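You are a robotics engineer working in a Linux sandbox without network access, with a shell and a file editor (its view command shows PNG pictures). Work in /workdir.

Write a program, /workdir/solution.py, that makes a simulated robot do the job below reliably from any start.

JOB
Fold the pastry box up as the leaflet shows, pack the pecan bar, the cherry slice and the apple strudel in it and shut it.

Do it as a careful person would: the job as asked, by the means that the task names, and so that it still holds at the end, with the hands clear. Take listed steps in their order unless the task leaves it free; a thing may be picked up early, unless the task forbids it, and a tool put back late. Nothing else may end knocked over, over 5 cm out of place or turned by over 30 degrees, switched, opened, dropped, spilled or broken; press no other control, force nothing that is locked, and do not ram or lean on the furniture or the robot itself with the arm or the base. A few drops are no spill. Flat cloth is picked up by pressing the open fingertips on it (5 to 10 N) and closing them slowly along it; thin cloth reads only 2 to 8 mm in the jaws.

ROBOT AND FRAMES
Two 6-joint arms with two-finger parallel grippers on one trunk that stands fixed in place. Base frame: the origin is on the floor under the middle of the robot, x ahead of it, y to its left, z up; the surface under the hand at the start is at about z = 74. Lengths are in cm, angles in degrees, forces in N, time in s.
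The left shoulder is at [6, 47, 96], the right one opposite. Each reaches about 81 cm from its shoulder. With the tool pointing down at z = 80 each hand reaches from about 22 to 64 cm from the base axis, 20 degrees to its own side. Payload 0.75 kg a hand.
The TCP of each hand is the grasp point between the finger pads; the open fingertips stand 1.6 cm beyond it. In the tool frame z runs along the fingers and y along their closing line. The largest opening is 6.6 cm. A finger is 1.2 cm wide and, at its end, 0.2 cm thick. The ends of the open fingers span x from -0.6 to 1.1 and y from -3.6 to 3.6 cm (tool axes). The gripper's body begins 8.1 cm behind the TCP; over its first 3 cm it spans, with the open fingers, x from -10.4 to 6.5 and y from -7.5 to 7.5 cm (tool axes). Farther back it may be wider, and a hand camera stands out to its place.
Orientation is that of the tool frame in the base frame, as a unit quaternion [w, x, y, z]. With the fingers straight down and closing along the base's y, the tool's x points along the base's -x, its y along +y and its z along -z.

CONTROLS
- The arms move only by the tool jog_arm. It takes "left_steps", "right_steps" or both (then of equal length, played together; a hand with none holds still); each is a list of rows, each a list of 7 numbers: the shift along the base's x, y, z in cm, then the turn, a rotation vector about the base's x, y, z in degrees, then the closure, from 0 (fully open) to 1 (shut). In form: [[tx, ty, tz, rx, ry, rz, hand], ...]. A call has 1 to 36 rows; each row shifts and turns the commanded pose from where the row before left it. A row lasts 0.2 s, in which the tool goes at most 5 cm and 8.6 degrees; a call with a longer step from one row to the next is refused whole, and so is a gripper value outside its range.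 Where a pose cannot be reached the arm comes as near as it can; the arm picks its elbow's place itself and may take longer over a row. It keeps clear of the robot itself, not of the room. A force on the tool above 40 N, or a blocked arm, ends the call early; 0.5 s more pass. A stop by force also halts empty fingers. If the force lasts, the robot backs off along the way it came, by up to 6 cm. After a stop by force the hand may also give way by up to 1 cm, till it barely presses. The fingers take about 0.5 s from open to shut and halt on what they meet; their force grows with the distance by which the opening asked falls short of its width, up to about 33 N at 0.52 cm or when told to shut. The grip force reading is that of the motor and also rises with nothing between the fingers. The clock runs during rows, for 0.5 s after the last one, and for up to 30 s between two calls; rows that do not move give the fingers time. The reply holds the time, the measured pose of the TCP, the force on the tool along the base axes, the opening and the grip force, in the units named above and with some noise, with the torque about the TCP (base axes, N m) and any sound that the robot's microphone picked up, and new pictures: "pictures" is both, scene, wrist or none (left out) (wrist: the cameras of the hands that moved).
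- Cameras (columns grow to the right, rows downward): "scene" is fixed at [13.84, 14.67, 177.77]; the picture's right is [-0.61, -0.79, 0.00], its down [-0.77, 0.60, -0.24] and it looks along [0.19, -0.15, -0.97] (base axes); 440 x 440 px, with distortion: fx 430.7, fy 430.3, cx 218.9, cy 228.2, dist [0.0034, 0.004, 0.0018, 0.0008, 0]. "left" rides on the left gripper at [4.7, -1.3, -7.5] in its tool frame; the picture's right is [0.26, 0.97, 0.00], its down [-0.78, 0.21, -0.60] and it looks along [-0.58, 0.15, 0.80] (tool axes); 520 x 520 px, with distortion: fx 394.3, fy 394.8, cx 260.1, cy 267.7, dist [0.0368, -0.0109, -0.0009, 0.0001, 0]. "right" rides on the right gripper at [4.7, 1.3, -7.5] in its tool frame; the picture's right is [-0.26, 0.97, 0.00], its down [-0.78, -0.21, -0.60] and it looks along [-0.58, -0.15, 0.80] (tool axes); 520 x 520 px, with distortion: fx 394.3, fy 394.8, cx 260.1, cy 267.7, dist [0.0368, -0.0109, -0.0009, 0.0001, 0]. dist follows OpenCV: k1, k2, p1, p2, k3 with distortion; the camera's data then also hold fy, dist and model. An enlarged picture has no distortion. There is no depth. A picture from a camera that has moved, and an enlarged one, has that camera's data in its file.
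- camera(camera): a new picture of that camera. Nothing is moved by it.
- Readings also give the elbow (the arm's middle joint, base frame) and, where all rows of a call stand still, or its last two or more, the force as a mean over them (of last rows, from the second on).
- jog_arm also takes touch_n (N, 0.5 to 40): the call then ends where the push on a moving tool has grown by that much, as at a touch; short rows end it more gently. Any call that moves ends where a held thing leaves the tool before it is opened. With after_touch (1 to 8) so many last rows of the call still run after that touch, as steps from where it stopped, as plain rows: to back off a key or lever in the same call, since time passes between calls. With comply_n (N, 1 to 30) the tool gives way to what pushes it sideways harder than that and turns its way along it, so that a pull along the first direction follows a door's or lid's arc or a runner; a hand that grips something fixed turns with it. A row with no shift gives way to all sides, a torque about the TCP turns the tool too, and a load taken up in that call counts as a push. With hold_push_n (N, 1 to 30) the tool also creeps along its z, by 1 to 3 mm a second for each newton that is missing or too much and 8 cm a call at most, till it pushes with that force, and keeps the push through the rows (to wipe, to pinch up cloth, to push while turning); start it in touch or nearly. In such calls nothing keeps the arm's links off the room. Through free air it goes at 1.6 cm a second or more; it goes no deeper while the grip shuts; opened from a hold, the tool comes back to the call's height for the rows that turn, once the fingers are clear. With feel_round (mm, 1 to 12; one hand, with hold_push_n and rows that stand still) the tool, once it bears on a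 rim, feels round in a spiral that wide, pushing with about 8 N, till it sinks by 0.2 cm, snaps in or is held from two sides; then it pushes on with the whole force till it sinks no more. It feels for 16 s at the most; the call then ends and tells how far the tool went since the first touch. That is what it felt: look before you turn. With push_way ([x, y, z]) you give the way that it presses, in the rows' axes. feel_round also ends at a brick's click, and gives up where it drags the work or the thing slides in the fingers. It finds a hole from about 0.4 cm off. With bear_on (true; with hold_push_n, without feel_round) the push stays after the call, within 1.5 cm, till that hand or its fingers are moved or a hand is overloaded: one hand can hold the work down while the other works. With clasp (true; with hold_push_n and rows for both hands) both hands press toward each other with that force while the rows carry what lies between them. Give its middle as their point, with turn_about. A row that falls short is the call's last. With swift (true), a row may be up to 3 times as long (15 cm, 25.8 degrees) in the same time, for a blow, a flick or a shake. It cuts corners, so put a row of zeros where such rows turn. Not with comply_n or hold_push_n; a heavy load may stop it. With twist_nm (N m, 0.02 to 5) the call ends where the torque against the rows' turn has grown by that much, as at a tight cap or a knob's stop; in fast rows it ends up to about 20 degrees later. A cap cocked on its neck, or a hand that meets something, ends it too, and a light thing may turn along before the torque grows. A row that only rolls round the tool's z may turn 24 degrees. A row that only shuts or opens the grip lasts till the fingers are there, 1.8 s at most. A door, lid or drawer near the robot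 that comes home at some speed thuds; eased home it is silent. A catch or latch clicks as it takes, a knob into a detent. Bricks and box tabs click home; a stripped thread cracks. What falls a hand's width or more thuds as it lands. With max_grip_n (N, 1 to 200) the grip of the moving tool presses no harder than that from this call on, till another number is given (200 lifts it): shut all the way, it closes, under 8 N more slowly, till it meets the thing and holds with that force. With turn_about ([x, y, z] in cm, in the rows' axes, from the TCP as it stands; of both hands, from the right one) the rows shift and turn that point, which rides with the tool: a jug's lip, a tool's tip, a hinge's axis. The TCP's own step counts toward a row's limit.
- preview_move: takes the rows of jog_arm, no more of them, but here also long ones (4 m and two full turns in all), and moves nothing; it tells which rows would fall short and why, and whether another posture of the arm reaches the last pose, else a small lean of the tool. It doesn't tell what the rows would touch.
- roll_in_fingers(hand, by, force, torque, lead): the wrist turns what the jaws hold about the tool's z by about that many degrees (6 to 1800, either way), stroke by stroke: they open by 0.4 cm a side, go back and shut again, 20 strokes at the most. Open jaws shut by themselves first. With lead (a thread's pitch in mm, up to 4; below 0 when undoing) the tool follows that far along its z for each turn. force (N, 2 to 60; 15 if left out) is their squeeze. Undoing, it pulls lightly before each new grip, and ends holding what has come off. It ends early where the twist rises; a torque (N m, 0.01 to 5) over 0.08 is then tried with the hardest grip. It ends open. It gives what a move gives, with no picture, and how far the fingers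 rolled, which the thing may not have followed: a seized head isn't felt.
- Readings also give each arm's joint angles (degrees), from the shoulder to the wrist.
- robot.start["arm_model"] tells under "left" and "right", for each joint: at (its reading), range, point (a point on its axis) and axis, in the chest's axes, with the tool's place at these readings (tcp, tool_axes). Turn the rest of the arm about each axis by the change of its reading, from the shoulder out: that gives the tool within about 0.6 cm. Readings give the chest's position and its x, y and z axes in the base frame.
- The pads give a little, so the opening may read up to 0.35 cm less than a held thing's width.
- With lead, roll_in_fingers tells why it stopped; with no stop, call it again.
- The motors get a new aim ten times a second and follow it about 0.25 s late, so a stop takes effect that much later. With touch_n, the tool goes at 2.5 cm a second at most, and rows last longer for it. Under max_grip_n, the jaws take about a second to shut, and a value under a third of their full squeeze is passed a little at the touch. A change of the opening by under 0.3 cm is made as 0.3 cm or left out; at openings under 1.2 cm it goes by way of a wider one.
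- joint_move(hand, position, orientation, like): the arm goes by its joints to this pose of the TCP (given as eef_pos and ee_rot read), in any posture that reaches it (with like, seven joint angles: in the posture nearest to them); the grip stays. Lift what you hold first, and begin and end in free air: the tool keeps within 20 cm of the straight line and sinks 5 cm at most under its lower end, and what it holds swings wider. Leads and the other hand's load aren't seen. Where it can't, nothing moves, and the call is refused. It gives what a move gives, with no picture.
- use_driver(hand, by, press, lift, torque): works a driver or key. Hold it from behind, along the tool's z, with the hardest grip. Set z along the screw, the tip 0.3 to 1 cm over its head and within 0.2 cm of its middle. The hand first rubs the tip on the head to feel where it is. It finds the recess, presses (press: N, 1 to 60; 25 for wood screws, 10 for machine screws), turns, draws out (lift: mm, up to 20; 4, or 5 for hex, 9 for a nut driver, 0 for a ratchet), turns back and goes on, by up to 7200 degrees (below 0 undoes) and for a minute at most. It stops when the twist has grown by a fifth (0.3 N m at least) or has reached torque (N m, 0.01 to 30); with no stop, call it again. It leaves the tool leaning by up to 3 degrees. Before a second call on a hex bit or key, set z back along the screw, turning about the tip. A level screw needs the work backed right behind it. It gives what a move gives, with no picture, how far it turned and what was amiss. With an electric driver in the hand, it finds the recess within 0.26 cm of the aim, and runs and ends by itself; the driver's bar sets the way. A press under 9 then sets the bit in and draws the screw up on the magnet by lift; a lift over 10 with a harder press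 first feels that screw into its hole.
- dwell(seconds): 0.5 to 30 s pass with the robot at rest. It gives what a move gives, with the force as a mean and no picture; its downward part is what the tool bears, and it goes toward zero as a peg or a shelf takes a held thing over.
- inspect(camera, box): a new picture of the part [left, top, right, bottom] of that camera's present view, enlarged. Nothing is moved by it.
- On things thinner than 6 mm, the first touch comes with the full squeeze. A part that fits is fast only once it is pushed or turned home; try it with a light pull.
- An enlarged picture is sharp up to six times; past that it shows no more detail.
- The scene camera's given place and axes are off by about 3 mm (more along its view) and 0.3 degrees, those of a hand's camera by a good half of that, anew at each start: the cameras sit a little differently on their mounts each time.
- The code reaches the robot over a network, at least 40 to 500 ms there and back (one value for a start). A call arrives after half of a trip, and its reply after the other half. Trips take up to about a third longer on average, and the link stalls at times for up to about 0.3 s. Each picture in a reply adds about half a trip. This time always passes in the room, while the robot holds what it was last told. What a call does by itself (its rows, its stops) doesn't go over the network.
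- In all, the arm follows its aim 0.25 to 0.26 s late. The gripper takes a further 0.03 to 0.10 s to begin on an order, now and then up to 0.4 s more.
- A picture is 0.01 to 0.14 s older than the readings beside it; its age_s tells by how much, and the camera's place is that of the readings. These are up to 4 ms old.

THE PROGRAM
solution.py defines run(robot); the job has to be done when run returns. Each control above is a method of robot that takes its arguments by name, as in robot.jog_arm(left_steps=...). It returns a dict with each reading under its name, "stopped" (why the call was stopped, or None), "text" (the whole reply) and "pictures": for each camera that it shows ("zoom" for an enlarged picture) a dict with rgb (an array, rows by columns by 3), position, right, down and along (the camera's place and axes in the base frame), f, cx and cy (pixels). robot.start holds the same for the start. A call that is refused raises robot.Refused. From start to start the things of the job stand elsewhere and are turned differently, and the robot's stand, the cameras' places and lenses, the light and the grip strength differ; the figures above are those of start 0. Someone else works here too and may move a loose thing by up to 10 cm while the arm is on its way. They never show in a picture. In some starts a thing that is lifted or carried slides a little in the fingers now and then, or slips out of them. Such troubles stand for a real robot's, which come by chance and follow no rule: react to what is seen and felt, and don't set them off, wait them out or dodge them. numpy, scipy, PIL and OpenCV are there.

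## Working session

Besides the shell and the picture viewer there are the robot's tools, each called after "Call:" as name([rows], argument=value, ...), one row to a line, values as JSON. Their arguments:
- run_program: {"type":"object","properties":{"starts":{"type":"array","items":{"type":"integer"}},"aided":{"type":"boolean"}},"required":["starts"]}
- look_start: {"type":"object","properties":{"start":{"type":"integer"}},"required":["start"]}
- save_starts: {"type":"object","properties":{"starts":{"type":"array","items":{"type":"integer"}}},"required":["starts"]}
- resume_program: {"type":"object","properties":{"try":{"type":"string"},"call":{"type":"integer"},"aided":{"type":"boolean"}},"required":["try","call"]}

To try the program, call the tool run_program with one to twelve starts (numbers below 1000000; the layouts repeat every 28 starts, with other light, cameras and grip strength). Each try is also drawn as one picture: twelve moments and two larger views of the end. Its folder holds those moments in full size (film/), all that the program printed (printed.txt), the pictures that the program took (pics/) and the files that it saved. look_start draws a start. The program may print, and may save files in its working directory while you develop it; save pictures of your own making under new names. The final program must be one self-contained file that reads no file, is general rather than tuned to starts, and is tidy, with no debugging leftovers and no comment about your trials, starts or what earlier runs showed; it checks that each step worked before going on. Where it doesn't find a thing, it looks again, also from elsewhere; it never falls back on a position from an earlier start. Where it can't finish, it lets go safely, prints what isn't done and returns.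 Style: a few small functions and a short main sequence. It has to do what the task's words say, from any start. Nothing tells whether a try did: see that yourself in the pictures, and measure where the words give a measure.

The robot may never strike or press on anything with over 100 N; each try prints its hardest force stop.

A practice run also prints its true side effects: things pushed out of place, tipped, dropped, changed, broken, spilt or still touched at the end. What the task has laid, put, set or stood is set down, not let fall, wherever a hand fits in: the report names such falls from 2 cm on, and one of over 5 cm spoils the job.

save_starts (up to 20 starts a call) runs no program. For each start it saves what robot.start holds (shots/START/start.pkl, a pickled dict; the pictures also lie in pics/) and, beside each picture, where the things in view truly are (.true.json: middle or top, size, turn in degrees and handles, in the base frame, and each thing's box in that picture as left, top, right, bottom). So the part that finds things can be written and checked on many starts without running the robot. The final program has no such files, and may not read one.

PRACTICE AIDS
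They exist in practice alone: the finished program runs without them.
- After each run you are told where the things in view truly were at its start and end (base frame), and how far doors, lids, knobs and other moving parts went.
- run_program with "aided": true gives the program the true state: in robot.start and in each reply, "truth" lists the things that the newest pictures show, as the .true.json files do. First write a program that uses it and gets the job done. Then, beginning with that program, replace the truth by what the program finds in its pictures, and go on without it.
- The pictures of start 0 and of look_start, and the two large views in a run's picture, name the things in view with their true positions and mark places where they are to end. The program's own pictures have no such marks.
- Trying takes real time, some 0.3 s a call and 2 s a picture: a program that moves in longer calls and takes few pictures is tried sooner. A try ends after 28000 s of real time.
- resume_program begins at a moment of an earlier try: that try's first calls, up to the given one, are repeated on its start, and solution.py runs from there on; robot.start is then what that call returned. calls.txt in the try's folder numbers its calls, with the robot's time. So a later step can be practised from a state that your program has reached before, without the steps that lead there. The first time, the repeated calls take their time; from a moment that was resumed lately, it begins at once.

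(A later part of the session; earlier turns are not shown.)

```bash
cd /workdir/dev; cat src/10_geo.py src/30_arm.py
```

```text
"""Folds the pastry box, packs the three pastries in it and shuts it.

Lengths are in cm and angles in degrees. The box's own frame has its origin under the middle of
the base, X across the box, Y toward the lid and Z up.
"""
import contextlib
import copy
import re

import cv2
import numpy as np
from scipy.spatial.transform import Rotation
import pickle, time, traceback  #dev
np.set_printoptions(precision=2, suppress=True, linewidth=200)  #dev
LOG = open('log.txt', 'w')  #dev
def log(*a): print(*a, file=LOG, flush=True)  #dev

TABLE = 74.0
UP = np.array([0.0, 0.0, 1.0])


class Trouble(Exception):
    """A step did not work."""


# ---------------------------------------------------------------- geometry and the arms' joints
def rv(v):
    angle = np.linalg.norm(v) * np.pi / 180
    if angle < 1e-12:
        return np.eye(3)
    x, y, z = unit(v)
    cross = np.array([[0, -z, y], [z, 0, -x], [-y, x, 0]])
    return np.eye(3) + np.sin(angle) * cross + (1 - np.cos(angle)) * cross @ cross


def rvec(R):
    return Rotation.from_matrix(R).as_rotvec(degrees=True)


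def Ry(a):
    return rv([0, a, 0])


def Rz(a):
    return rv([0, 0, a])


def sind(a):
    return np.sin(np.radians(a))


def cosd(a):
    return np.cos(np.radians(a))


def atand(y, x):
    return np.degrees(np.arctan2(y, x))


def unit(v):
    return np.asarray(v, float) / np.linalg.norm(v)


def frame(z, y):
    """The tool's axes with the fingers along z and the closing line as near to y as can be."""
    z = unit(z)
    y = unit(y - z * (z @ y))
    return np.column_stack([np.cross(y, z), y, z])


SHOULDER = {'left': np.array([6, 47, 96.0]), 'right': np.array([6, -47, 96.0])}
SENSE = {'left': np.array([-1, 1, 1, -1, 1, -1]), 'right': np.ones(6)}
UPPER_ARM, CRANK, FOREARM, WRIST = np.hypot(30, 6), atand(6, 30), 30.0, 20.0
LIMITS = np.array([[-175, 175], [-104, 70], [CRANK + 6, 178], [-175, 175], [4, 126], [-175, 175]])


def chain(hand, q):
    """Elbow, wrist, TCP and tool axes at these joint angles."""
    q = q * SENSE[hand]
    elbow = SHOULDER[hand] + UPPER_ARM * (Rz(q[0]) @ Ry(q[1] + CRANK))[:, 2]
    forearm = Rz(q[0]) @ Ry(q[1] + q[2])
    wrist = elbow + FOREARM * forearm[:, 2]
    R = forearm @ Rz(q[3]) @ Ry(q[4]) @ Rz(q[5])
    return elbow, wrist, wrist + WRIST * R[:, 2], R


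def fk(hand, q):
    return chain(hand, q)[2:]


def ik(hand, p, R):
    """Joint angles for a pose; beyond reach, those of the stretched arm."""
    d = p - WRIST * R[:, 2] - SHOULDER[hand]
    bend = np.degrees(np.arccos(np.clip((d @ d - UPPER_ARM ** 2 - FOREARM ** 2) / (2 * UPPER_ARM * FOREARM), -1, 1)))
    lean = atand(np.hypot(d[0], d[1]), d[2]) - atand(FOREARM * sind(bend), UPPER_ARM + FOREARM * cosd(bend))
    swing = atand(d[1], d[0])
    W = (Rz(swing) @ Ry(lean + bend)).T @ R
    return SENSE[hand] * [swing, lean - CRANK, bend + CRANK, atand(W[1, 2], W[0, 2]),
                          atand(np.hypot(W[0, 2], W[1, 2]), W[2, 2]), atand(W[2, 1], -W[2, 0])]


def leeway(q):
    """Degrees to the nearest joint limit, an almost straight elbow counting for less; below 0 is out of reach."""
    return min((q - LIMITS[:, 0]).min(), (LIMITS[:, 1] - q).min(), ((q[2] - CRANK) ** 2 - 36) / 60)


def jacobian(hand, q):
    """Turn and shift of the tool for one degree of each joint."""
    p, R = fk(hand, q)
    moved = [fk(hand, q + 0.01 * e) for e in np.eye(6)]
    return 100 * np.array([[*rvec(R2 @ R.T), *(p2 - p)] for p2, R2 in moved]).T


def fingertip(side=0, opening=0.0):
    """The inner edge of a fingertip (side 1 or -1), or the point between both, in the tool frame."""
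    return np.array([0.42, side * opening / 2, 1.6])


def put(point, place, R):
    """The pose, with axes R, that has the given point of the tool at the given place."""
    return np.asarray(place, float) - R @ point, R


# ---------------------------------------------------------------- the arms
OPEN = 6.6
FRICTION = np.array([0.08, 0.68, 0.38, 0.15, 0.2, 0.15])
GIVE = np.array([0.7, 0.19, 0.19, 0.9, 0.13, 2.0])


class Arm:
    """Moves one hand in true poses: makes up for its joints' offsets, sag and friction."""

    def __init__(self, cell, hand):
        self.cell, self.hand = cell, hand
        self.errors = np.zeros(12)
        self.grip = 0.0
        self.forget_aim()

    def read(self, name):
        return np.array(self.cell.reply[f'{self.hand}_{name}'], float)

    def read_pose(self):
        return self.read('eef_pos'), Rotation.from_quat(np.roll(self.read('ee_rot'), -1)).as_matrix()

    def read_joints(self):
        return ik(self.hand, *self.read_pose())

    def forget_aim(self):
        """After a stop the robot holds the hand where it is, by an aim that can only be guessed."""
        self.q, self.load, self.way, self.trim = self.read_joints(), np.zeros(3), np.zeros(6), np.zeros(6)
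        self.sent, self.guessed = self.aim(self.q), True

    def true(self, q):
        p, R = fk(self.hand, q + self.errors[:6])
        return p + self.errors[6:9], R

    def pose(self):
        return self.true(self.read_joints())

    def tip(self):
        """Where the point between the fingertips is, in the box's frame."""
        p, R = self.pose()
        return self.cell.in_box_frame(p + R @ fingertip())

    def goal(self):
        return self.true(self.q)

    def joints(self, p, R):
        return ik(self.hand, p - self.errors[6:9], R) - self.errors[:6]

    def leeway(self, *poses):
        return min(leeway(self.joints(*pose[:2])) for pose in poses)

    def aim(self, q):
        """The pose to ask for so that the joints come to rest at q, pushing with the load."""
        self.way = np.clip(self.way + (q - self.q) / 0.2, -1, 1)
        self.q = q
        elbow, _, tcp, _ = chain(self.hand, q)
        sag = np.zeros(6)
        sag[1:3] = -0.023 * np.hypot(*(tcp - SHOULDER[self.hand])[:2]), -0.012 * np.hypot(*(tcp - elbow)[:2])
        push = GIVE * (self.load @ jacobian(self.hand, q)[3:]) * 1.8 / np.pi if self.load.any() else 0
        return fk(self.hand, np.clip(q + sag + push + FRICTION * self.way + self.trim, *LIMITS.T))

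    def rows(self, q):
        p, R = self.aim(q)
        shift, spin = p - self.sent[0], rvec(R @ self.sent[1].T)
        n = int(max(np.linalg.norm(shift) / 4.9, np.linalg.norm(spin) / 8.5)) + 1
        self.sent = p, R
        return [[float(x) for x in (*shift / n, *spin / n, self.grip)]] * n

    def follow(self, poses, step=3.0, turn=6.0, rest=0, **options):
        """Straight through the poses; a pose may have a new opening as its third entry."""
        path, (p, R), grip = [], self.goal(), self.grip
        for pose in poses:
            shift, spin = pose[0] - p, rvec(pose[1] @ R.T)
            new_grip = float(np.clip(1 - pose[2] / OPEN, 0, 1)) if len(pose) > 2 else grip
            n = int(max(np.linalg.norm(shift) / step, np.linalg.norm(spin) / turn)) + 1
            path += [(self.joints(p + t * shift, rv(t * spin) @ R), grip + t * (new_grip - grip))
                     for t in np.arange(1, n + 1) / n]
            p, R, grip = pose[0], pose[1], new_grip
        return self.play(path + path[-1:] * rest, **options)

    def play(self, path, load=None, **options):
        """Runs (joints, grip) pairs while the load goes to a new one. Tells whether the arm got through."""
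        if min(leeway(q) for q, _ in path) < -1:
            raise Trouble(f'the {self.hand} hand cannot reach')
        loads = np.linspace(self.load, self.load if load is None else load, len(path) + 1)[1:]
        rows = []
        for (q, self.grip), self.load in zip(path, loads):
            rows += self.rows(q)
        for start in range(0, len(rows), 36):
            reply = self.cell.call('jog_arm', **{self.hand + '_steps': rows[start:start + 36]}, pictures='none', **options)
            self.cell.trace(self)  #dev
            if reply['stopped'] or 'out of reach' in reply['text']:
                self.forget_aim()
                if reply['stopped']:
                    self.other().recover()
                return False
        return True

    def shortfall(self, poses, load):
        """By how much the robot's body or its other arm would keep the hand from these poses and from pushing there."""
        probe = copy.copy(self)
        rows = [row for pose in poses for row in probe.rows(self.joints(*pose))]
        probe.load = load
        reply = self.cell.call('preview_move', **{self.hand + '_steps': rows + probe.rows(probe.q)})
        log('   room', reply['text'][:150])  #dev
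        gaps = [float(gap) for gap in re.findall(r'short by ([0-9.]+) cm', reply['text'])]
        return sum(gaps) + ('fall short' in reply['text'])

    def other(self):
        return self.cell.left if self.hand == 'right' else self.cell.right

    def recover(self):
        """A stop takes the aim from both arms: takes up this one's push again."""
        load = self.load
        self.forget_aim()
        if load.any():
            self.push(load)

    def move(self, p, R, **options):
        return self.follow([(p, R)], **options)

    def swing(self, p, R):
        """A long way through free air, the wrist going round the way that its joints allow."""
        self.wake()
        start, end = self.q, self.joints(p, R)
        p0 = self.goal()[0]
        n = int(max(np.linalg.norm(p - p0) / 3.2, np.abs(end - start)[[0, 3, 4, 5]].sum() / 7)) + 1
        path = []
        for t in np.arange(1, n + 1) / n:
            q = start + t * (end - start)
            straight = self.joints(p0 + t * (p - p0), self.true(q)[1])
            path.append((straight if leeway(straight) > 0 else q, self.grip))
        return self.play(path)

    def settle(self, within=0.15, tries=3):
        """Takes out what the hand is still off its goal, in free air."""
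        self.wake()
        for _ in range(tries):
            (p, R), (p0, R0) = self.pose(), self.goal()
            if np.linalg.norm(p - p0) < within and np.linalg.norm(rvec(R @ R0.T)) < 4 * within:
                break
            miss = self.q - self.read_joints()
            wrong = np.abs(miss) > 0.06
            self.trim = np.clip(self.trim + np.where(miss * self.way > 0.5 * np.abs(miss), miss, 0.4 * miss) * wrong, -1.5, 1.5)
            self.way = np.where(wrong, np.sign(miss), self.way)
            self.play([(self.q, self.grip)])

    def set_opening(self, opening, rest=2, **options):
        self.grip = float(np.clip(1 - opening / OPEN, 0, 1))
        return self.play([(self.q, self.grip)] * (1 + rest), **options)

    def push(self, load):
        """Stays where it is and pushes with this force."""
        return self.play([(self.q, self.grip)] * (1 + int(np.linalg.norm(load - self.load) / 4)), load=load)

    def firmer(self, force):
        """The load that brings the downward push that is felt nearer to this force."""
        down = 0.65 * (force - self.read('contact_force')[2]) - self.load[2]
        return np.array([*self.load[:2], -np.clip(down, force - 9, force + 12)])

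    def wake(self):
        """In free air, replaces an aim that is guessed, or that the robot has cut short, by a known one."""
        if not self.guessed and np.linalg.norm(self.pose()[0] - self.goal()[0]) < 1.2:
            return
        self.trim = np.zeros(6)
        p, R = self.aim(self.q)
        self.cell.call('joint_move', hand=self.hand, position=p.tolist(),
                       orientation=np.roll(Rotation.from_matrix(R).as_quat(), 1).tolist())
        self.sent, self.guessed = (p, R), False

    def view(self, held=None):
        """A new picture from this hand's camera, placed where the camera truly is. held: corners of what it holds."""
        picture = self.cell.call('camera', camera=self.hand)['pictures'][self.hand]
        (p0, R0), (p, R) = self.read_pose(), self.pose()
        eye = p + R @ (R0.T @ (picture['position'] - p0) + self.errors[9:])
        axes = R @ R0.T @ np.column_stack([picture['right'], picture['down'], picture['along']])
        fingers = [finger_corners(side, self.read('opening')) @ R.T + p for side in (-1, 1)]
        return View(picture, eye, axes, fingers + ([] if held is None else [held]))


class Cell:
    """The robot, and one estimate (a Kalman filter) of both arms' errors and the box's state."""
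    ERRORS = {'left': slice(0, 12), 'right': slice(12, 24)}
    BOX = 24

    def __init__(self, robot):
        self.robot, self.reply, self.clicks = robot, robot.start, 0
        self.wood = self.tray = None
        self.calls, self.truth, self.verbose, self.shots = 0, {}, 0, []  #dev
        self.take_truth()  #dev
        self.left, self.right = Arm(self, 'left'), Arm(self, 'right')
        self.box = Box([40, 12, TABLE], np.eye(3))
        arm = [1, 0.6, 0.6, 2.8, 2.5, 2.8, 0.6, 0.4, 0.3, 0.15, 0.15, 0.15]
        self.cov = np.diag(np.array(arm * 2 + [9, 9, 25] + [0.1] * len(CREASES)) ** 2)

    def call(self, name, **arguments):
        try:
            reply = getattr(self.robot, name)(**arguments)
        except self.robot.Refused as refusal:
            raise Trouble(f'{name} was refused: {refusal}')
        self.reply = {**self.reply, **reply}
        self.clicks += 'click' in reply['text']
        self.calls += 1; self.take_truth(); self.snap()  #dev
        return reply

    def doubt(self, shift=0.0, turn=0.0, **creases):
        """Notes that the box may have been moved, and its creases bent, by about so much."""
        spread = [shift, shift, turn] + [creases.get(name.replace(' ', '_'), 0) for name in CREASES]
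        self.cov[self.BOX:, self.BOX:] += np.diag(np.square(spread))

    def expect(self, name, angle, spread):
        """Notes where a crease should be now."""
        i = self.BOX + 3 + CREASES.index(name)
        self.cov[i] = self.cov[:, i] = 0
        self.box.angles[name], self.cov[i, i] = angle, spread ** 2

    def spread(self, name):
        return np.sqrt(self.cov.diagonal()[self.BOX + 3 + CREASES.index(name)])

    def look(self, arm, maybe=(), reach=0, turn=0, held=None):
        """Fits the box to a picture from the hand's camera. Tells whether it was found there.

        maybe lists other angles that its creases may have. With reach and turn it is sought
        that far from where it was thought to be."""
        view = arm.view(held)
        p, R = arm.pose()
        cov, found = self.cov.copy(), []
        if reach:
            place = slice(self.BOX, self.BOX + 3)
            cov[place] = cov[:, place] = 0
            cov[place, place] = np.diag(np.square([2.5, 2.5, 6]))
        places = candidates(view, self.box, reach, turn) if reach else [self.box]
        for box in [place.bent(angles) for place in places for angles in ({}, *maybe)]:
            A = np.zeros((6 + len(CREASES), len(cov)))
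            A[:6, self.ERRORS[arm.hand]] = -np.hstack(
                [jacobian(arm.hand, arm.read_joints()), np.eye(6)[:, 3:], np.vstack([0 * R, R])])
            A[3:5, self.BOX:self.BOX + 2] = np.eye(2)
            A[:6, self.BOX + 2] = [*UP, *np.cross(UP, p - box.p) * np.pi / 180]
            A[6:, self.BOX + 3:] = np.eye(len(CREASES))
            prior = A @ cov @ A.T + np.diag(np.square([0.25] * 3 + [0.06] * 3 + [0.3] * len(CREASES)))
            found.append((*fit(view, box, p, prior), box, A, prior))
        _, step, posterior, quality, box, A, prior = max(found, key=lambda f: f[0])
        self.shot(view, box.stepped(step, p), quality)  #dev
        if quality < 0.38:
            log('   look FAILED', round(quality, 2), view.scores)  #dev
            return False
        self.box, self.cov = box, cov
        gain = self.cov @ A.T @ np.linalg.inv(prior)
        change = gain @ step
        self.cov = self.cov - gain @ (prior - posterior) @ gain.T
        for other in (self.left, self.right):
            other.errors += change[self.ERRORS[other.hand]]
        x, y, yaw, *angles = change[self.BOX:]
        self.box = self.box.stepped(np.array([0, 0, yaw, x, y, 0, *angles]), self.box.p)
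        self.compare(f'look{len(self.shots) - 1} q={quality:.2f} {round(_)} {view.scores} step {step[:6].round(1)}')  #dev
        return True

    def at(self, *xyz):
        return self.box.point(xyz)

    def in_box_frame(self, point):
        return (point - self.box.p) @ self.box.R
```

```bash
cd /workdir/dev; cat src/40_fold.py src/50_crease.py
```

```text
# ---------------------------------------------------------------- looking and travelling
SAFE = TABLE + 14
AHEAD, LEFT = np.eye(3)[:2]


def homeward(arm, point):
    return unit((SHOULDER[arm.hand] - point) * [1, 1, 0])


def drawn_in(arm, p, R):
    """The pose, drawn toward the shoulder if it lies just beyond the stretched arm."""
    poses = [(p + pull * homeward(arm, p), R) for pull in np.arange(0, 4, 0.2)]
    return next((pose for pose in poses if arm.leeway(pose) > -0.5), (p, R))


def travel(arm, p, R, height=SAFE):
    """Up, across and down to the pose."""
    p0, R0 = arm.goal()
    if p0[2] < height - 1:
        arm.move(*drawn_in(arm, np.array([*p0[:2], height]), R0))
    arm.swing(*drawn_in(arm, np.array([*p[:2], max(p[2], height)]), R))
    if p[2] < height:
        arm.move(p, R)


def leaning(arm, point, closing, toward, tilt):
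    """Tool axes: leaning by tilt toward a direction, the hand's camera on the side of its shoulder."""
    R = frame(-UP * cosd(tilt) - toward * sind(tilt), closing)
    return R if np.cross(R[:, 1], -UP) @ homeward(arm, point) > 0 else R @ Rz(180)


def easiest(arm, choices, poses, ease=16, least=1):
    """The first choice whose poses are reached with ease, or else the one that comes nearest to that."""
    rooms = [min(ease, arm.leeway(*poses(choice))) for choice in choices]
    if max(rooms) < least:
        raise Trouble(f'the {arm.hand} hand cannot reach')
    return choices[int(np.argmax(rooms))]


def posture(arm, points, closing, toward=None, least=0):
    """The most upright tool axes with which the fingertips reach all the points with ease."""
    toward = homeward(arm, points[0]) if toward is None else toward
    choices = [leaning(arm, points[0], closing, toward, tilt) for tilt in range(least, 50, 2)]
    return easiest(arm, choices, lambda R: [put(fingertip(), p + z * UP, R) for p in points for z in (0, 9)])


def overlook(point, heading, distance, lean=15):
    """A pose from which the hand's camera, turned toward heading, has the point in its clear middle."""
    R = Rz(heading) @ Ry(lean) @ frame(-UP, LEFT)
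    p, R = put(np.array([4.7, 0, -7.5]) + distance * unit([-0.45, 0, 0.89]), point, R)
    return p + UP * max(0, TABLE + 11 - p[2]), R


def survey(arm, point, distance=30, veer=0):
    """Takes the open hand to where its camera has a good view of the point."""
    heading = atand(*-homeward(arm, point)[1::-1]) + veer
    views = [overlook(point, heading, distance, lean) for lean in range(15, -36, -3)]
    travel(arm, *easiest(arm, views, lambda pose: [pose], 15))
    if arm.read('opening') < OPEN - 0.4:
        arm.set_opening(OPEN)


def park(arm):
    place = np.array([30, 34 if arm.hand == 'left' else -34, TABLE + 28])
    travel(arm, place, leaning(arm, place, LEFT, AHEAD, 0))


def find_blank(cell):
    arm = cell.left
    for place, heading in (((40, 20), -10), ((38, 22), -60), ((45, 10), 20)):
        travel(arm, *overlook([*place, TABLE], heading, 42))
        if cell.look(arm, reach=22, turn=60):
            return
    raise Trouble('the blank was not found')


def locate(cell, arm, maybe=()):
    """Updates the box from where the hand is. If it is not where it was, seeks it; then tells False."""
    cell.doubt(0.1, 0.2)
    if cell.look(arm, maybe):
        return True
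    for veer in (0, -35, 35):
        survey(arm, cell.at(0, 3, 0), 38, veer)
        if cell.look(arm, maybe, reach=13, turn=32):
            return False
    raise Trouble('the box was lost from sight')


def inspect(cell, arm, x, y, distance=28, veer=0, maybe=()):
    """Looks at this part of the box."""
    for _ in range(3):
        survey(arm, cell.at(x, y, 2), distance, veer)
        if locate(cell, arm, maybe):
            return
    raise Trouble('the box cannot be made out')


def see_pastry(cell, name, point, distance, least):
    point = np.array([*point[:2], TABLE + 1.6])
    survey(cell.right, point, distance)
    view = cell.right.view()
    if cell.wood is None:
        cell.wood = np.median(tints(view)[view.clear > 0], 0)
    return spot(view, cell.wood, name, point, distance / 2, least)


def find_pastry(cell, name, near=None):
    """Its middle and turn, seen from right above: first near the given place, then all over the table."""
    wide = [(place, 44) for place in ((43, -24), (36, -12), (53, -16), (35, -36), (53, -35), cell.box.p)]
    for least in (0.62, 0.52):
        for point, distance in wide if near is None else [(near, 28)] + wide:
            found = see_pastry(cell, name, point, distance, least)
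            if found and (distance > 28 or np.linalg.norm(found[0][:2] - point[:2]) > 4):
                found = see_pastry(cell, name, found[0], 28, least)
            if found:
                return found
    raise Trouble(f'the {name} was not found')


# ---------------------------------------------------------------- moving and holding the box
def press_on(arm, point, R, force):
    """Sets the shut fingertips on the point, or on what they meet just above it, and pushes down."""
    travel(arm, *put(fingertip(), point + 8 * UP, R), height=TABLE + 11)
    arm.set_opening(0.2, max_grip_n=SQUEEZE)
    arm.move(*put(fingertip(), point + UP, R), step=1.5)
    arm.settle(0.25)
    arm.move(*put(fingertip(), point, R), step=0.4)
    early = arm.pose()[0][2] - arm.goal()[0][2]
    if early > 0.2:
        arm.move(*put(fingertip(), point + (early - 0.05) * UP, R))
    arm.push(-force * UP)


def lift_off(arm, height=9):
    arm.push(np.zeros(3))
    p, R = arm.goal()
    arm.move(*drawn_in(arm, p + height * UP, R), step=1.5)


def clear_of_tray(cell, front, places):
    """The first of the places (x, y, yaw) at which the box, reaching this far to its front, is off the tray."""
    middle, turn = cell.tray
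    tray = middle + np.array([(a, b, 0) for a in range(-12, 13) for b in range(-8, 9)]) @ Rz(turn).T
    for x, y, yaw in places:
        X, Y, _ = ((tray - [x, y, 0]) @ Rz(yaw)).T
        if not ((np.abs(X) < 13) & (Y > -front)).any():
            break
    return Box([x, y, TABLE], Rz(yaw), cell.box.angles)


def slide(cell, shift):
    """Drags the flat blank with a fingertip."""
    arm, start = cell.left, cell.at(0, 8, THICK) + 2 * unit(shift)
    R = posture(arm, [start, start + shift], LEFT)
    press_on(arm, start, R, 10)
    arm.move(arm.goal()[0] + shift, R, step=0.8, load=-10 * UP + 3 * unit(shift))
    lift_off(arm)
    cell.box.p += shift
    cell.doubt(1.5, 6)


def carry(cell, goal):
    """Takes the box by its left side and slides it to the goal."""
    arm, box, held = cell.left, cell.box, [-11.2, 3, THICK / 2]
    start, end = box.point(held, 'left'), goal.bent({'left': 88}).point(held, 'left')
    turn = goal.R @ box.R.T
    choices = [leaning(arm, start, box.R[:, 0], box.R[:, 1], tilt) for tilt in range(0, 44, 2)]
    R = easiest(arm, choices, lambda R: [put(fingertip(), point + z * UP, S) for z in (0, 9)
                                         for point, S in ((start, R), (end, turn @ R))])
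    travel(arm, *put(fingertip(), start + 8 * UP, R))
    opening = 4 if box.angles['top'] < 78 else 3
    arm.follow([(*put(fingertip(), start + 3 * UP, R), opening), put(fingertip(), start, R)], step=1)
    arm.set_opening(0, 3, max_grip_n=15)
    arm.move(*put(fingertip(), start + 0.4 * UP, R))
    arm.move(*put(fingertip(), end + 0.3 * UP, turn @ R), step=1, turn=2.5, rest=1)
    p, S = arm.goal()
    arm.set_opening(opening)
    lift_off(arm)
    box.R = S @ R.T @ box.R
    box.p += (p + S @ fingertip() - box.bent({'left': 88}).point(held, 'left')) * [1, 1, 0]
    cell.doubt(1, 3, left=2)


def place_box(cell, goal, look_at=0):
    for _ in range(4):
        if np.linalg.norm(cell.box.p - goal.p) < 1.2 and abs(cell.box.yaw() - goal.yaw()) < 4:
            return
        carry(cell, goal)
        inspect(cell, cell.left, 0, look_at, 30)
    raise Trouble('the box does not come to where it is needed')


def pin(cell, holder):
    """Holds the base down, from the hand's own end of the box. Gives the place, in the box's frame."""
    s = 1 if holder.hand == 'left' else -1
    point = cell.at(0, 6 * s, THICK)
    toward = unit(s * cell.box.R[:, 1] + homeward(holder, point))
    press_on(holder, point, posture(holder, [point], cell.box.R[:, 0], toward, 28), 22)
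    return cell.in_box_frame(point)


def hold(cell, holder, arm, y):
    """One hand holds the base down; the other then looks at its work."""
    for _ in range(3):
        place = pin(cell, holder)
        inspect(cell, arm, 0, y)
        if np.linalg.norm(holder.tip() - place) < 2.5:
            return
        lift_off(holder)
    raise Trouble('the box cannot be held down')


# ---------------------------------------------------------------- creasing a panel that lies on the table
PRESS, SQUEEZE, ROCK = 24.0, 11.0, 44.0
# For each go at a crease: the outer fingertip's gap over the table (degrees) and its bite on a flat panel's edge (N).
GOES = ((0.35, 16), (0.35, 20), (0.35, 22), (0.1, 20), (0.6, 21), (0.2, 23)) * 2


def rest_angle(peak):
    """Where a crease springs back to after it was bent this far."""
    return 0.62 * max(0, peak - 12)


class Pinch:
    """One fingertip stands on the card inside a crease; the other takes the panel's edge and,
    as the hand rocks inward and shuts, carries it up and over."""

    def __init__(self, cell, arm, name, along, width):
        self.cell, self.arm, self.name, self.along, self.width = cell, arm, name, along, width
        self.aim()
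        self.side = max((1, -1), key=self.room)

    def aim(self):
        parent, point, axis, _ = PANELS['top' if self.name == 'inner' else self.name]
        box = self.cell.box
        self.angle = angle = box.angles[self.name]
        self.out = box.R @ np.cross(UP, [*axis, 0])
        self.inset = min(OPEN - 0.45 - self.width * cosd(max(0, angle - 8)) - angle / 150, 0.85 * self.width)
        self.anchor = box.point([*(point + np.abs(axis) * self.along), THICK], parent) - self.inset * self.out

    def room(self, side):
        self.side = side
        return self.arm.leeway(self.pose(0, OPEN, 6), self.lookout(),
                               *[self.pose(tilt, opening) for tilt in np.linspace(0, ROCK, 9) for opening in (1, OPEN)])

    def farthest(self):
        """How far the hand can rock."""
        return next((tilt for tilt in np.arange(ROCK, 30, -3)
                     if self.arm.leeway(self.pose(tilt, 1), self.pose(tilt, OPEN)) > 0.5), 30)

    def pose(self, tilt, opening, lift=0.0):
        R = rv(tilt * np.cross(self.out, UP)) @ frame(-UP, self.side * self.out)
        return put(fingertip(-self.side, opening), self.anchor + lift * UP, R)

    def lookout(self):
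        """A pose from which the camera sees the panel and the card inside it."""
        p, R = self.pose(15, OPEN, 11)
        return p - 5 * self.out, R

    def opening_for(self, angle, tilt):
        """The opening at which the outer finger has the panel at this angle."""
        r = np.linspace(0, self.width, 200)
        u = r * cosd(angle) + THICK / 2 * sind(angle) + self.inset
        z = r * sind(angle) - THICK / 2 * (cosd(angle) + 1)
        across, up = u * cosd(tilt) + z * sind(tilt), z * cosd(tilt) - u * sind(tilt)
        return (across - 0.05 * up)[up >= 0].max(initial=0.4)

    def planted(self):
        p, R = self.arm.pose()
        return p + R @ fingertip(-self.side, self.arm.read('opening'))

    def rock(self, tilt, opening, asked, squeeze=SQUEEZE, rest=2):
        """Turns about the planted fingertip, keeping up its push. Gives the new opening, or 0 after a stop."""
        through = self.arm.follow([(*self.pose(tilt, opening), asked)], turn=2, rest=rest,
                                  load=self.arm.firmer(PRESS), max_grip_n=squeeze)
        return self.arm.read('opening') * through

    def plant(self, gap):
        """Stands the inner fingertip on the card, the outer one off the table by gap degrees. Gives the tilt."""
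        arm, tilt, axis = self.arm, 1.0, np.cross(self.out, UP)
        arm.wake()
        arm.follow([self.pose(tilt, OPEN, 6), self.pose(tilt, OPEN, 0.8)], step=1.6)
        arm.settle()
        arm.move(*self.pose(tilt, OPEN), step=0.4)
        arm.push(-PRESS * UP)
        on_one = arm.read('torque') @ axis
        while self.angle < 22 and tilt > -7:
            tilt -= 0.7
            arm.move(*self.pose(tilt, OPEN), rest=1)
            if arm.read('torque') @ axis > on_one + 0.8:
                tilt += gap
                break
        arm.move(*self.pose(tilt, OPEN), rest=2, load=-PRESS * (UP + 0.25 * self.out))
        return tilt

    def pry(self, tilt, bite):
        """Bites the edge of a low panel and rocks till it slips. Gives the tilt and the angle reached."""
        level, reached, squeeze = tilt, 0, bite if self.angle < 3.5 else SQUEEZE
        opening = self.rock(tilt, 6.1, 4.0, min(squeeze, 16), rest=5)
        while tilt < self.farthest() - 5 and opening > 4.4:
            reached = self.angle + (tilt - level + 3) * 6.1 / self.width
            tilt += 6
            opening = self.rock(tilt, opening - 0.1, 4.0, squeeze, rest=1)
        return tilt, reached

    def close(self, tilt, peak):
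        """Shuts the fingers on a raised panel, rocking inward. Gives the tilt and the angle reached."""
        opening = asked = self.arm.read('opening')
        last = self.farthest()
        for _ in range(24):
            goal = self.opening_for(92 + (peak - 92) * tilt / last, tilt)
            if opening > asked + 0.25 or opening < goal + 0.2:
                if tilt >= last:
                    break
                tilt = min(last, tilt + 7)
                goal = self.opening_for(92 + (peak - 92) * tilt / last, tilt)
            asked = max(goal - 0.1, opening - 0.7)
            NOTE.append(f'a{tilt:.0f} ask{asked:.1f} goal{goal:.1f}')  #dev
            opening = self.rock(tilt, opening - 0.2, asked)
            if not opening:
                return tilt, (self.angle + peak) / 2
        return tilt, peak

    def fold(self, peak, gap, bite):
        """Gives the angle at which the panel should stay. The tip leaves the card upright, or it may take it along."""
        arm, level = self.arm, self.plant(gap)
        first = self.planted()
        tilt, reached = self.pry(level, bite) if self.angle < 30 else (level, 0)
        if self.angle > 12 and tilt - level < 7 and not arm.guessed:
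            tilt, reached = self.close(tilt, peak)
        arm.grip = 1 - arm.read('opening') / OPEN
        push = -UP * (4 if arm.guessed else 0.6 * PRESS)
        arm.follow([(*self.pose(tilt, OPEN), OPEN)], step=0.3, rest=2, load=push)
        arm.move(*self.pose(8, OPEN), turn=5, rest=1, load=0.55 * push)
        self.cell.box.p += (self.planted() - first) * [1, 1, 0]
        arm.push(np.zeros(3))
        arm.move(*self.pose(8, OPEN, 6))
        return max(self.angle, rest_angle(reached))


def crease(cell, name, along, width, peak, enough):
    """The left hand folds a panel over, as often as it takes till it stays at enough degrees."""
    arm = cell.left
    for gap, bite in GOES:
        if cell.box.angles[name] >= enough:
            return
        pinch = Pinch(cell, arm, name, along, width)
        travel(arm, *pinch.lookout(), height=TABLE + 11)
        if arm.grip:
            arm.set_opening(OPEN, 1)
        if not locate(cell, arm):
            continue
        pinch.aim()
        angle = pinch.fold(peak, gap, bite)
        log('   expect', name, round(angle))  #dev
        cell.doubt(0.8, 2.5)
        cell.expect(name, angle, 5 if angle >= rest_angle(peak) else 8 + angle / 6)
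        inspect(cell, arm, *cell.in_box_frame(pinch.anchor - 3 * pinch.out)[:2], 30,
                maybe=[{name: pinch.angle}, {name: (pinch.angle + angle) / 2}])
        if angle > 60 and cell.box.angles[name] > 50:
            peak = min(180, peak + np.clip((enough + 2 - cell.box.angles[name]) / 0.62, 0, 8))
    raise Trouble(f'the {name} panel does not stay up')
```

```bash
cd /workdir/dev; cat src/90_dev.py b.sh mp.py m2.py mall.py s.sh ed.py fin.py; cat src/70_pack.py
```

```text
TN={'front':'front wall','top':'wall top','inner':'inner wall','back':'back wall','lid':'lid','flap':'lid flap','left':'left side','right':'right side','left wing':'left lid wing','right wing':'right lid wing'}
SHORT={n:''.join(w[0] for w in n.split()).upper() if ' ' in n else n for n in NAMES}
def take_truth(s):
    for t in s.reply.get('truth') or []: s.truth[t['name'].replace('pastry box ','')]=t
def true_angles(s): return {n:s.truth[TN.get(n,n)]['now'] for n in CREASES if TN.get(n,n) in s.truth}
LAST={}
def moved(t,every):
    now=np.array([*t['centre'][:2],t['yaw']/3])
    if not every and np.abs(now-LAST.get('@',0)).max()<0.45: return ''
    LAST['@']=now; return f" @{t['centre'][0]},{t['centre'][1]},{t['yaw']:.0f}"
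def state(s,every=False):
    try: return state0(s,every)
    finally: LAST.update(true_angles(s))
def state0(s,every):
    t=s.truth.get('pastry box')
    return (' '.join(f'{SHORT[n]}={a:.1f}' for n,a in true_angles(s).items() if abs(a)>2.5 and (every or abs(a-LAST.get(n,0))>0.25))+moved(t,every)+(f" z{t['centre'][2]} tilt{t['tilt']}" if t['tilt'] or t['centre'][2]>74.25 else '')) if t else ''
def trace(s,arm,force=False):
    r=s.reply; extra=[l[:160] for l in r['text'].split('\n') if not any(l.startswith(k) for k in ('stops so','time_s','left_','right_','chest','left joints','right joints','pictures','truth'))]
    if s.verbose or force or extra or r['stopped']:
        (p,R),(p0,R0)=arm.pose(),arm.goal(); B=s.box.R
        v=lambda a,n:','.join(f'{x:.{n}f}' for x in a)
        log(f"{s.calls}{arm.hand[0]}",v(B.T@(p+R@fingertip()-s.box.p),1),'e'+v(B.T@(p-p0),1),'F'+v(B.T@arm.read('contact_force'),0),*(['M'+v(B.T@arm.read('torque'),1),'r'+v(B.T@rvec(R@R0.T),1)] if s.verbose>1 else []),f"w{arm.read('opening'):.2f}/{arm.read('grip_force'):.0f}",NOTE.pop() if NOTE else '',state(s),(r['stopped'] or '')[:90],*extra)
NOTE=[]
def compare(s,tag):
    ta=true_angles(s); t=s.truth.get('pastry box'); yaw=atand(s.box.R[1,0],s.box.R[0,0])
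    log(f'{s.calls:3d}  ',tag,('err '+str(np.array([*(s.box.p[:2]-t['centre'][:2]),yaw-t['yaw']]).round(1))) if t else f'box {s.box.p[:2]} {yaw:.1f}',' '.join(f"{SHORT[n]}={a:.0f}±{s.spread(n):.0f}"+(f'({ta[n]:.0f})' if n in ta else '') for n,a in s.box.angles.items() if n!='base' and (s.spread(n)>1.5 or abs(a-ta.get(n,0))>1.5)))
def overlay(v,box,col=(0,0,255)):
    im=v.rgb.copy(); uv=v.linearised(box,box.p)[0]
    for (x,y) in uv: cv2.circle(im,(int(x*4+.5),int(y*4+.5)),4,col,-1,cv2.LINE_AA,2)
    return im
def shot(s,view,box,quality):
    n=len(s.shots); s.shots.append(s.calls)
    cv2.imwrite(f'fit_{s.calls:04d}.jpg',overlay(view,box)[...,::-1])
def snapshot(s):
    d={k:v for k,v in s.__dict__.items() if k not in('robot','reply','left','right','box')}
    d['box']=(s.box.p,s.box.R,s.box.angles)
    for h in('left','right'): d[h]={k:v for k,v in getattr(s,h).__dict__.items() if k!='cell'}
    return d
def mark(s,name):
    log(f'==== {name} call {s.calls} t={s.reply["time_s"]}',state(s,True)); pickle.dump(snapshot(s),open(f'ck_{name}.pkl','wb'))
SNAPS={}
REPLIES={}
def snap(s):
    SNAPS[s.calls]=pickle.dumps(snapshot(s))
    REPLIES[s.calls]={**{k:v for k,v in s.reply.items() if k not in ('pictures','text','arm_model')},'sent':{h:getattr(s,h).sent for h in ('left','right')}}
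def restore(s,d):
    s.box=Box(*d.pop('box'))
    for h in('left','right'): getattr(s,h).__dict__.update(d.pop(h))
    s.__dict__.update(d); s.take_truth()
def zoom(s,P=None,half=14):
    p=s.reply['pictures'].get('scene') if 0 else getattr(s,'scene_cam',None)
    if p is None:
        p=s.call('camera',camera='scene')['pictures']['scene']; p=s.scene_cam={k:v for k,v in p.items() if k!='rgb'}
    P=s.at(0,0,2) if P is None else P
    Q=(P-p['position'])@np.column_stack([p['right'],p['down'],p['along']]); u=p['f']*Q[:2]/Q[2]+[p['cx'],p['cy']]
    w=half*p['f']/Q[2]; u=np.clip(u,w,440-w)
    r=s.call('inspect',camera='scene',box=[int(x) for x in (u[0]-w,u[1]-w,u[0]+w,u[1]+w)])
    cv2.imwrite(f'fit_{s.calls:04d}.jpg',r['pictures']['zoom']['rgb'][...,::-1])
for f in (snap,take_truth,trace,compare,shot,mark,zoom): setattr(Cell,f.__name__,f)
class HOOK:
    cell=None
    def pastry(name,view,middle,yaw):
        t=HOOK.cell.truth.get(name); im=view.rgb.copy()
        cv2.polylines(im,[np.int32(view.pixels(middle+np.array([(1.95,5,0),(1.95,-5,0),(-1.95,-5,0),(-1.95,5,0)])@Rz(yaw).T))],True,(0,0,255))
        cv2.imwrite(f'fit_{HOOK.cell.calls:04d}.jpg',im[...,::-1])
        return t and f"err {(middle-t['centre'])[:2].round(1)} {(yaw-t['yaw']+90)%180-90:.0f} z{t['centre'][2]} tilt{t['tilt']}"
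def run(robot):
    cell=HOOK.cell=Cell(robot)
    if 'RESUME' in globals():
        import base64; restore(cell,pickle.loads(base64.b64decode(RESUME)))
    try: main(cell)
    except Exception: log(traceback.format_exc()[-900:])
    pickle.dump(SNAPS,open('snaps.pkl','wb')); pickle.dump(REPLIES,open('replies.pkl','wb'))
    log('==== end call',cell.calls,'t',cell.reply['time_s'],state(cell,True))
def Rx(a): return rv([a,0,0])
#!/bin/bash
# b.sh main.py [run checkpoint]: dev build
cd /workdir/dev; cat src/[1-7]*.py src/90_dev.py $1 > /workdir/solution.py
if [ -n "$2" ]; then python3 - "$2" "$3" >> /workdir/solution.py <<'P'
import sys,glob,base64,pickle
k=sys.argv[2]
f=sorted(glob.glob(f'/workdir/runs/{sys.argv[1]}*/'+('snaps.pkl' if k.isdigit() else f'ck_{k}.pkl')),key=len)[0]; b=open(f,'rb').read()
if k.isdigit(): b=pickle.loads(b)[int(k)]
print(f'RESUME={base64.b64encode(b)!r}'); print(f.split('/')[-2],'call',pickle.loads(b)['calls'],file=sys.stderr)
P
fi
python3 -m py_compile /workdir/solution.py
def main(cell):
    cell.verbose=1
    cell.call('camera',camera='scene'); cell.call('camera',camera='right')
    cell.box=Box([39.0,14.6,TABLE],Rz(-11),{**cell.box.angles,'inner':31,'top':2,'front':0})
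    arm=cell.right
    arm.grip=1-0.3/OPEN; arm.forget_aim(); arm.guessed=False
    L=cell.left; L.grip=1-0.2/OPEN; L.forget_aim(); L.load=-22*UP; L.sent=L.aim(L.q); L.guessed=False
    # over-fold the inner wall on purpose
    path=front_poses(arm,cell.box,[(cell.at(3,y,z),32,0.3) for y,z in ((-16.5,2.2),(-15,3.3),(-13.2,3.3),(-17,3.3),(-19,7))])
    for pose in path: arm.follow([pose],step=0.5)
    cell.expect('inner',55,12); cell.expect('front',5,6); cell.doubt(0.3,1)
    inspect(cell, arm, 0, -11, 28, 25)
    fold_front(cell)
    cell.mark('done')
def main(cell):
    cell.verbose=1
    i=cell.stage; step,_,creases=STEPS[i]
    try: step(cell)
    except Trouble as e: log('==== TROUBLE',e,traceback.format_exc()[-500:])
    cell.mark(step.__name__)
def main(cell):
    cell.verbose=1
    for i,(step,_,creases) in enumerate(STEPS):
        if i<getattr(cell,'stage',0): continue
        trouble=attempt(cell,step,creases)
        if trouble: log('==== GAVE UP',trouble); break
        cell.stage=i+1; cell.mark(step.__name__)
    cell.call('dwell',seconds=10); cell.call('camera',camera='scene')
#!/bin/bash
# s.sh n [pattern]: summary of the last n runs
for d in $(ls -d /workdir/runs/* | tail -${1:-1}); do echo "## $(basename $d) $(grep -c FAILED $d/log.txt) failed looks"; grep -E "${2:-====|Trouble|Error}" $d/log.txt | cut -c1-${W:-200} | sed 's/==== //' | tail -n ${N:-12}; done
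def sub(f,a,b):
    f='/workdir/dev/src/'+[x for x in __import__('os').listdir('/workdir/dev/src') if x.startswith(str(f))][0]
    s=open(f).read(); assert s.count(a)==1,(f,a,s.count(a)); open(f,'w').write(s.replace(a,b))
def cut(f,a,b,new):
    f='/workdir/dev/src/'+[x for x in __import__('os').listdir('/workdir/dev/src') if x.startswith(str(f))][0]
    s=open(f).read(); assert s.count(a)==1,(f,a,s.count(a)); i=s.index(a); j=s.index(b,i) if b else len(s); open(f,'w').write(s[:i]+new+s[j:])
"""Builds the final program: the sources without their #dev lines."""
import ast, builtins, glob, re, sys
text = ''
for f in sorted(glob.glob('/workdir/dev/src/[1-7]*.py')):
    text += ''.join(l for l in open(f) if not l.rstrip().endswith('#dev')).strip('\n') + '\n\n\n'
text = re.sub(r'\n{4,}', '\n\n\n', text).rstrip('\n') + '\n'
tree = ast.parse(text)
defined, used = set(), set()
for n in ast.walk(tree):
    if isinstance(n, (ast.FunctionDef, ast.ClassDef)): defined.add(n.name)
    elif isinstance(n, ast.Name): (defined if isinstance(n.ctx, ast.Store) else used).add(n.id)
    elif isinstance(n, ast.Attribute): (defined if isinstance(n.ctx, ast.Store) else used).add('.' + n.attr)
    elif isinstance(n, ast.arg): defined.add(n.arg)
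    elif isinstance(n, ast.alias): defined.add(n.asname or n.name)
    elif isinstance(n, ast.ExceptHandler) and n.name: defined.add(n.name)
print('undefined', sorted(u for u in used if u[0] != '.' and u not in defined and not hasattr(builtins, u)))
print('unused', sorted(d for d in defined if d not in used and '.' + d not in used and d not in ('_', 'run', '__init__')))
for fn in ast.walk(tree):
    if isinstance(fn, ast.FunctionDef):
        names = [n for n in ast.walk(fn) if isinstance(n, ast.Name)]
        local = {n.id for n in names if isinstance(n.ctx, ast.Store)} | {a.arg for a in fn.args.args}
        left = local - {n.id for n in names if isinstance(n.ctx, ast.Load)} - {'_'}
        if left: print('  unused in', fn.name, left)
print('dev words', re.findall(r'#dev|\bmark\(|\bshot\(|\btrace\(|HOOK|NOTE|truth|\blog\(\'|open\(', text))
print(text.count('\n'), 'lines; longest', max(map(len, text.split('\n'))))
open(sys.argv[1] if len(sys.argv) > 1 else '/workdir/solution.py', 'w').write(text)


# ---------------------------------------------------------------- packing
PAD, SOFT = np.array([0.42, 0, 1.0]), 3.5
# Where each pastry is lowered and where it is laid, across the box; the cherry slice moves the pecan bar up.
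LANES = {'pecan bar': (3.9, 3.9), 'cherry slice': (-1.5, 0.55), 'apple strudel': (-4.4, -4.4)}


def approach(middle, R):
    """The pose from which the hand has a last look at the pastry."""
    return put(PAD + [-2.5, 0, 7], middle + 3 * UP, R)


def pastry_axes(cell, name, middle, yaw):
    """The tool's axes for taking the pastry and for laying it lengthwise in the box.

    One that lies far out is taken askew, which the jaws put right, and at need with one finger higher."""
    arm, (X, Y, _) = cell.right, cell.box.R.T
    lane, turn = cell.at(LANES[name][0], 0, 2), (yaw - cell.box.yaw() + 90) % 180 - 90
    lays = [leaning(arm, lane, X, -Y, tilt) for tilt in range(0, 41, 4)]

    def poses(axes):
        return [approach(middle, axes[0])] + [put(PAD, point + z * UP, R) for z in (0, 9) for point, R in zip((middle, lane), axes)]
    for skew, roll in ((0, 0), (8, 0), (16, 0), (16, 6), (22, 6), (22, 12), (22, 18), (22, 24)):
        choices = [(Rz(turn + flip + a) @ rv(b * Y) @ lay, lay)
                   for lay in lays for flip in (0, 180) for a in {skew, -skew} for b in {roll, -roll}]
        with contextlib.suppress(Trouble):
            return easiest(arm, choices, poses, 10, 4)
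    raise Trouble(f'the {name} is out of reach')


def take_pastry(cell, name, middle, yaw, sure):
    """Grips the pastry softly, unless its place is unsure and a last look misses it. Gives the tool's axes for laying it."""
    arm = cell.right
    R, lay = pastry_axes(cell, name, middle, yaw)
    travel(arm, *approach(middle, R), height=TABLE + 11)
    found = spot(arm.view(), cell.wood, name, middle, 3, 0.4)
    offset = np.abs((found[0] - middle) @ Rz(yaw))[:2] if found else np.full(2, np.inf)
    if not sure and (np.any(offset > (1.2, 4.5)) or abs(sind(found[1] - yaw)) > 0.25):
        return None
    point = np.array([*middle[:2], TABLE + PASTRIES[name] - 0.3 - 1.3 * abs(R[2, 1])])
    in_box = np.abs(cell.in_box_frame(point)[:2]).max() < 8
    arm.follow([(*put(PAD, point + 3.5 * UP, R), 4.9 if in_box else 6)], step=1.5)
    arm.settle(0.2)
    arm.move(*put(PAD, point, R), step=0.7)
    arm.set_opening(0, 6, max_grip_n=SOFT)
    return lay


def holds_pastry(arm):
    return 2.3 < arm.read('opening') < 4.6


def box_in_place(cell, held):
    """Looks at the box past what the right hand holds; if that hides too much of it, with the left hand."""
    if cell.look(cell.right, held=held):
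        return True
    survey(cell.left, cell.at(0, 18, 2), 38)
    seen = cell.look(cell.left)
    park(cell.left)
    return seen


def carry_to_lane(cell, name, R):
    """Carries the pastry over its lane, looks at the box and sets it down. Tells whether it got there.

    The farther the wrist turns, the more the pastry tips on the way, and so the higher it is carried."""
    arm, (p0, R0), (lowered, laid) = cell.right, cell.right.goal(), LANES[name]

    def pose(x, z):
        return put(PAD, cell.at(x, 0.2, THICK + PASTRIES[name] - 0.7 + z), R)
    high = 6.5 + min(3.5, abs(arm.joints(*pose(lowered, 7))[5] - arm.q[5]) / 55)
    if not (holds_pastry(arm) and arm.move(p0 + high * UP, R0, step=1.2) and holds_pastry(arm)):
        return False
    cell.doubt(0.1, 0.2)
    corners = np.array([cell.at(lowered + x, y, z) for x in (-2.1, 2.1) for y in (-6, 6) for z in (high, high + 3)])
    if not (arm.swing(*pose(lowered, high)) and holds_pastry(arm) and box_in_place(cell, corners)):
        return False
    arm.move(*pose(lowered, 3.2), step=1.2)
    arm.settle(0.15)
    return holds_pastry(arm) and arm.move(*pose(lowered, 0.3), step=0.6) and holds_pastry(arm) \
        and arm.follow([pose(laid, 0.3), pose(laid, 0)], step=0.3)


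def lay_pastry(cell, name, R):
    """Sets what the right hand holds down in its lane, or else where it lay."""
    arm, (p0, R0), width, there = cell.right, cell.right.goal(), cell.right.read('opening'), False
    with contextlib.suppress(Trouble):
        there = carry_to_lane(cell, name, R)
    if not there and holds_pastry(arm):
        travel(arm, p0 + 2 * UP, R0, height=p0[2] + 10)
        arm.move(p0, R0, step=0.7)
    arm.set_opening(max(width, 3.4) + 0.7, 3)
    lift_off(arm, 8)


def pack(cell, name):
    """Takes the pastry from wherever it lies till it is seen lying in its lane."""
    near, before = cell.tray[0], np.zeros(3)
    for attempt in range(6):
        middle, yaw = find_pastry(cell, name, near)
        X, Y, _ = cell.in_box_frame(middle)
        if abs(X - LANES[name][1]) < 1.1 and abs(Y) < 2.6 and abs(sind(yaw - cell.box.yaw())) < 0.16:
            return
        if attempt:
            inspect(cell, cell.right, 0, 0)
        lay = take_pastry(cell, name, middle, yaw, np.linalg.norm(middle - before) < 1)
        if lay is not None:
            lay_pastry(cell, name, lay)
        near, before = cell.at(*cell.right.tip()), middle
    raise Trouble(f'the {name} does not come to lie in the box')
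```

```bash
cd /workdir/runs; cp ../dev/final_101.py ../solution.py; ls -d 09[2-9]* 10* 11* | tr '\n' ' '; echo; for d in 089* 092* 097* 099* 100* 102*; do [ -f $d/log.txt ] || continue; a=$(grep -E '==== fold_all_ears' $d/log.txt | grep -oE '(front|top|inner)=[-0-9.]+' | tr '\n' ' '); b=$(grep -E '==== lifted' $d/log.txt | head -1 | grep -oE '(front|top|inner)=[-0-9.]+' | tr '\n' ' '); n=$(grep -c 'expect inner' $d/log.txt); echo "$d n=$n | $a | $b"; done
```

```text
092_start1 092_start10 092_start12 092_start19 092_start2 092_start3 092_start4 092_start7 093_start1 093_start4 094_start1 094_start4 095_start1 095_start19 095_start34 095_start36 095_start37 095_start4 095_start41 095_start48 095_start7 096_start28 096_start33 096_start39 096_start42 096_start43 096_start44 096_start45 096_start46 096_start49 096_start50 096_start51 096_start52 097_start29 097_start32 097_start35 097_start40 097_start45 097_start47 097_start49 097_start50 097_start51 097_start53 097_start54 097_start55 098_start29 098_start35 098_start51 098_start56 098_start57 098_start60 098_start64 098_start65 098_start68 098_start69 098_start75 098_start76 099_start75 100_start103 100_start69 100_start75 100_start85 100_start86 100_start87 100_start88 100_start89 100_start90 100_start91 100_start96 100_start97 101_start112 101_start113 101_start114 101_start115 101_start116 101_start117 101_start118 101_start119 101_start120 101_start121 101_start122 101_start123 102_start113 102_start115 102_start117 103_start117 104_start115 105_start115 106_start115 107_start115 108_start117 109_start117 110_start117 
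089_start2 n=0 |  | 
092_start1 n=2 | inner=14.3  | front=42.0 inner=20.5 
092_start10 n=2 | inner=26.6  | front=39.2 inner=27.4 
092_start12 n=2 | inner=28.6  | front=40.5 inner=29.2 
092_start19 n=3 | inner=31.8  | front=36.1 inner=33.2 
092_start2 n=2 | inner=18.0  | front=40.6 inner=22.2 
092_start3 n=1 | inner=12.8  | front=39.5 inner=22.4 
092_start4 n=3 | inner=21.1  | front=39.0 inner=22.8 
092_start7 n=1 | inner=13.6  | front=40.9 inner=21.3 
097_start29 n=1 | inner=13.8  | front=40.8 inner=18.8 
097_start32 n=2 | inner=18.5  | front=41.3 inner=22.3 
097_start35 n=1 | inner=15.2  | front=41.3 inner=22.3 
097_start40 n=2 | inner=12.2  | front=40.9 inner=20.7 
097_start45 n=2 | inner=26.5  | front=43.1 inner=27.4 
097_start47 n=2 | inner=16.8  | front=41.1 inner=19.8 
097_start49 n=1 | inner=16.0  | front=42.5 inner=19.7 
097_start50 n=2 | inner=16.2  | front=40.9 inner=21.5 
097_start51 n=2 | inner=28.0  | front=39.7 inner=28.6 
097_start53 n=2 | inner=29.9  | front=38.0 inner=30.5 
097_start54 n=2 | inner=28.8  | front=42.9 inner=29.4 
097_start55 n=1 | inner=14.5  | front=39.5 inner=19.9 
099_start75 n=0 |  | 
100_start103 n=2 | inner=27.1  | front=40.7 inner=28.0 
100_start69 n=2 | inner=23.7  | front=38.9 inner=24.9 
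100_start75 n=2 | inner=26.0  | front=40.4 inner=26.8 
100_start85 n=2 | inner=16.6  | front=43.3 inner=21.7 
100_start86 n=3 | inner=28.3  | front=38.3 inner=28.9 
100_start87 n=1 | inner=14.6  | front=42.5 inner=24.5 
100_start88 n=2 | inner=21.4  | front=41.9 inner=23.1 
100_start89 n=2 | inner=34.9  | front=38.9 inner=36.1 
100_start90 n=2 | inner=26.3  | front=42.8 inner=27.1 
100_start91 n=2 | inner=32.8  | front=37.6 inner=33.2 
100_start96 n=1 | inner=15.6  | front=41.0 inner=21.1 
100_start97 n=2 | inner=27.7  | front=38.3 inner=28.5 
102_start113 n=1 | inner=13.3  | front=40.2 inner=20.0 
102_start115 n=1 | inner=15.7  | front=42.8 inner=20.8 
102_start117 n=2 | inner=27.1  | front=36.7 inner=27.9 
```

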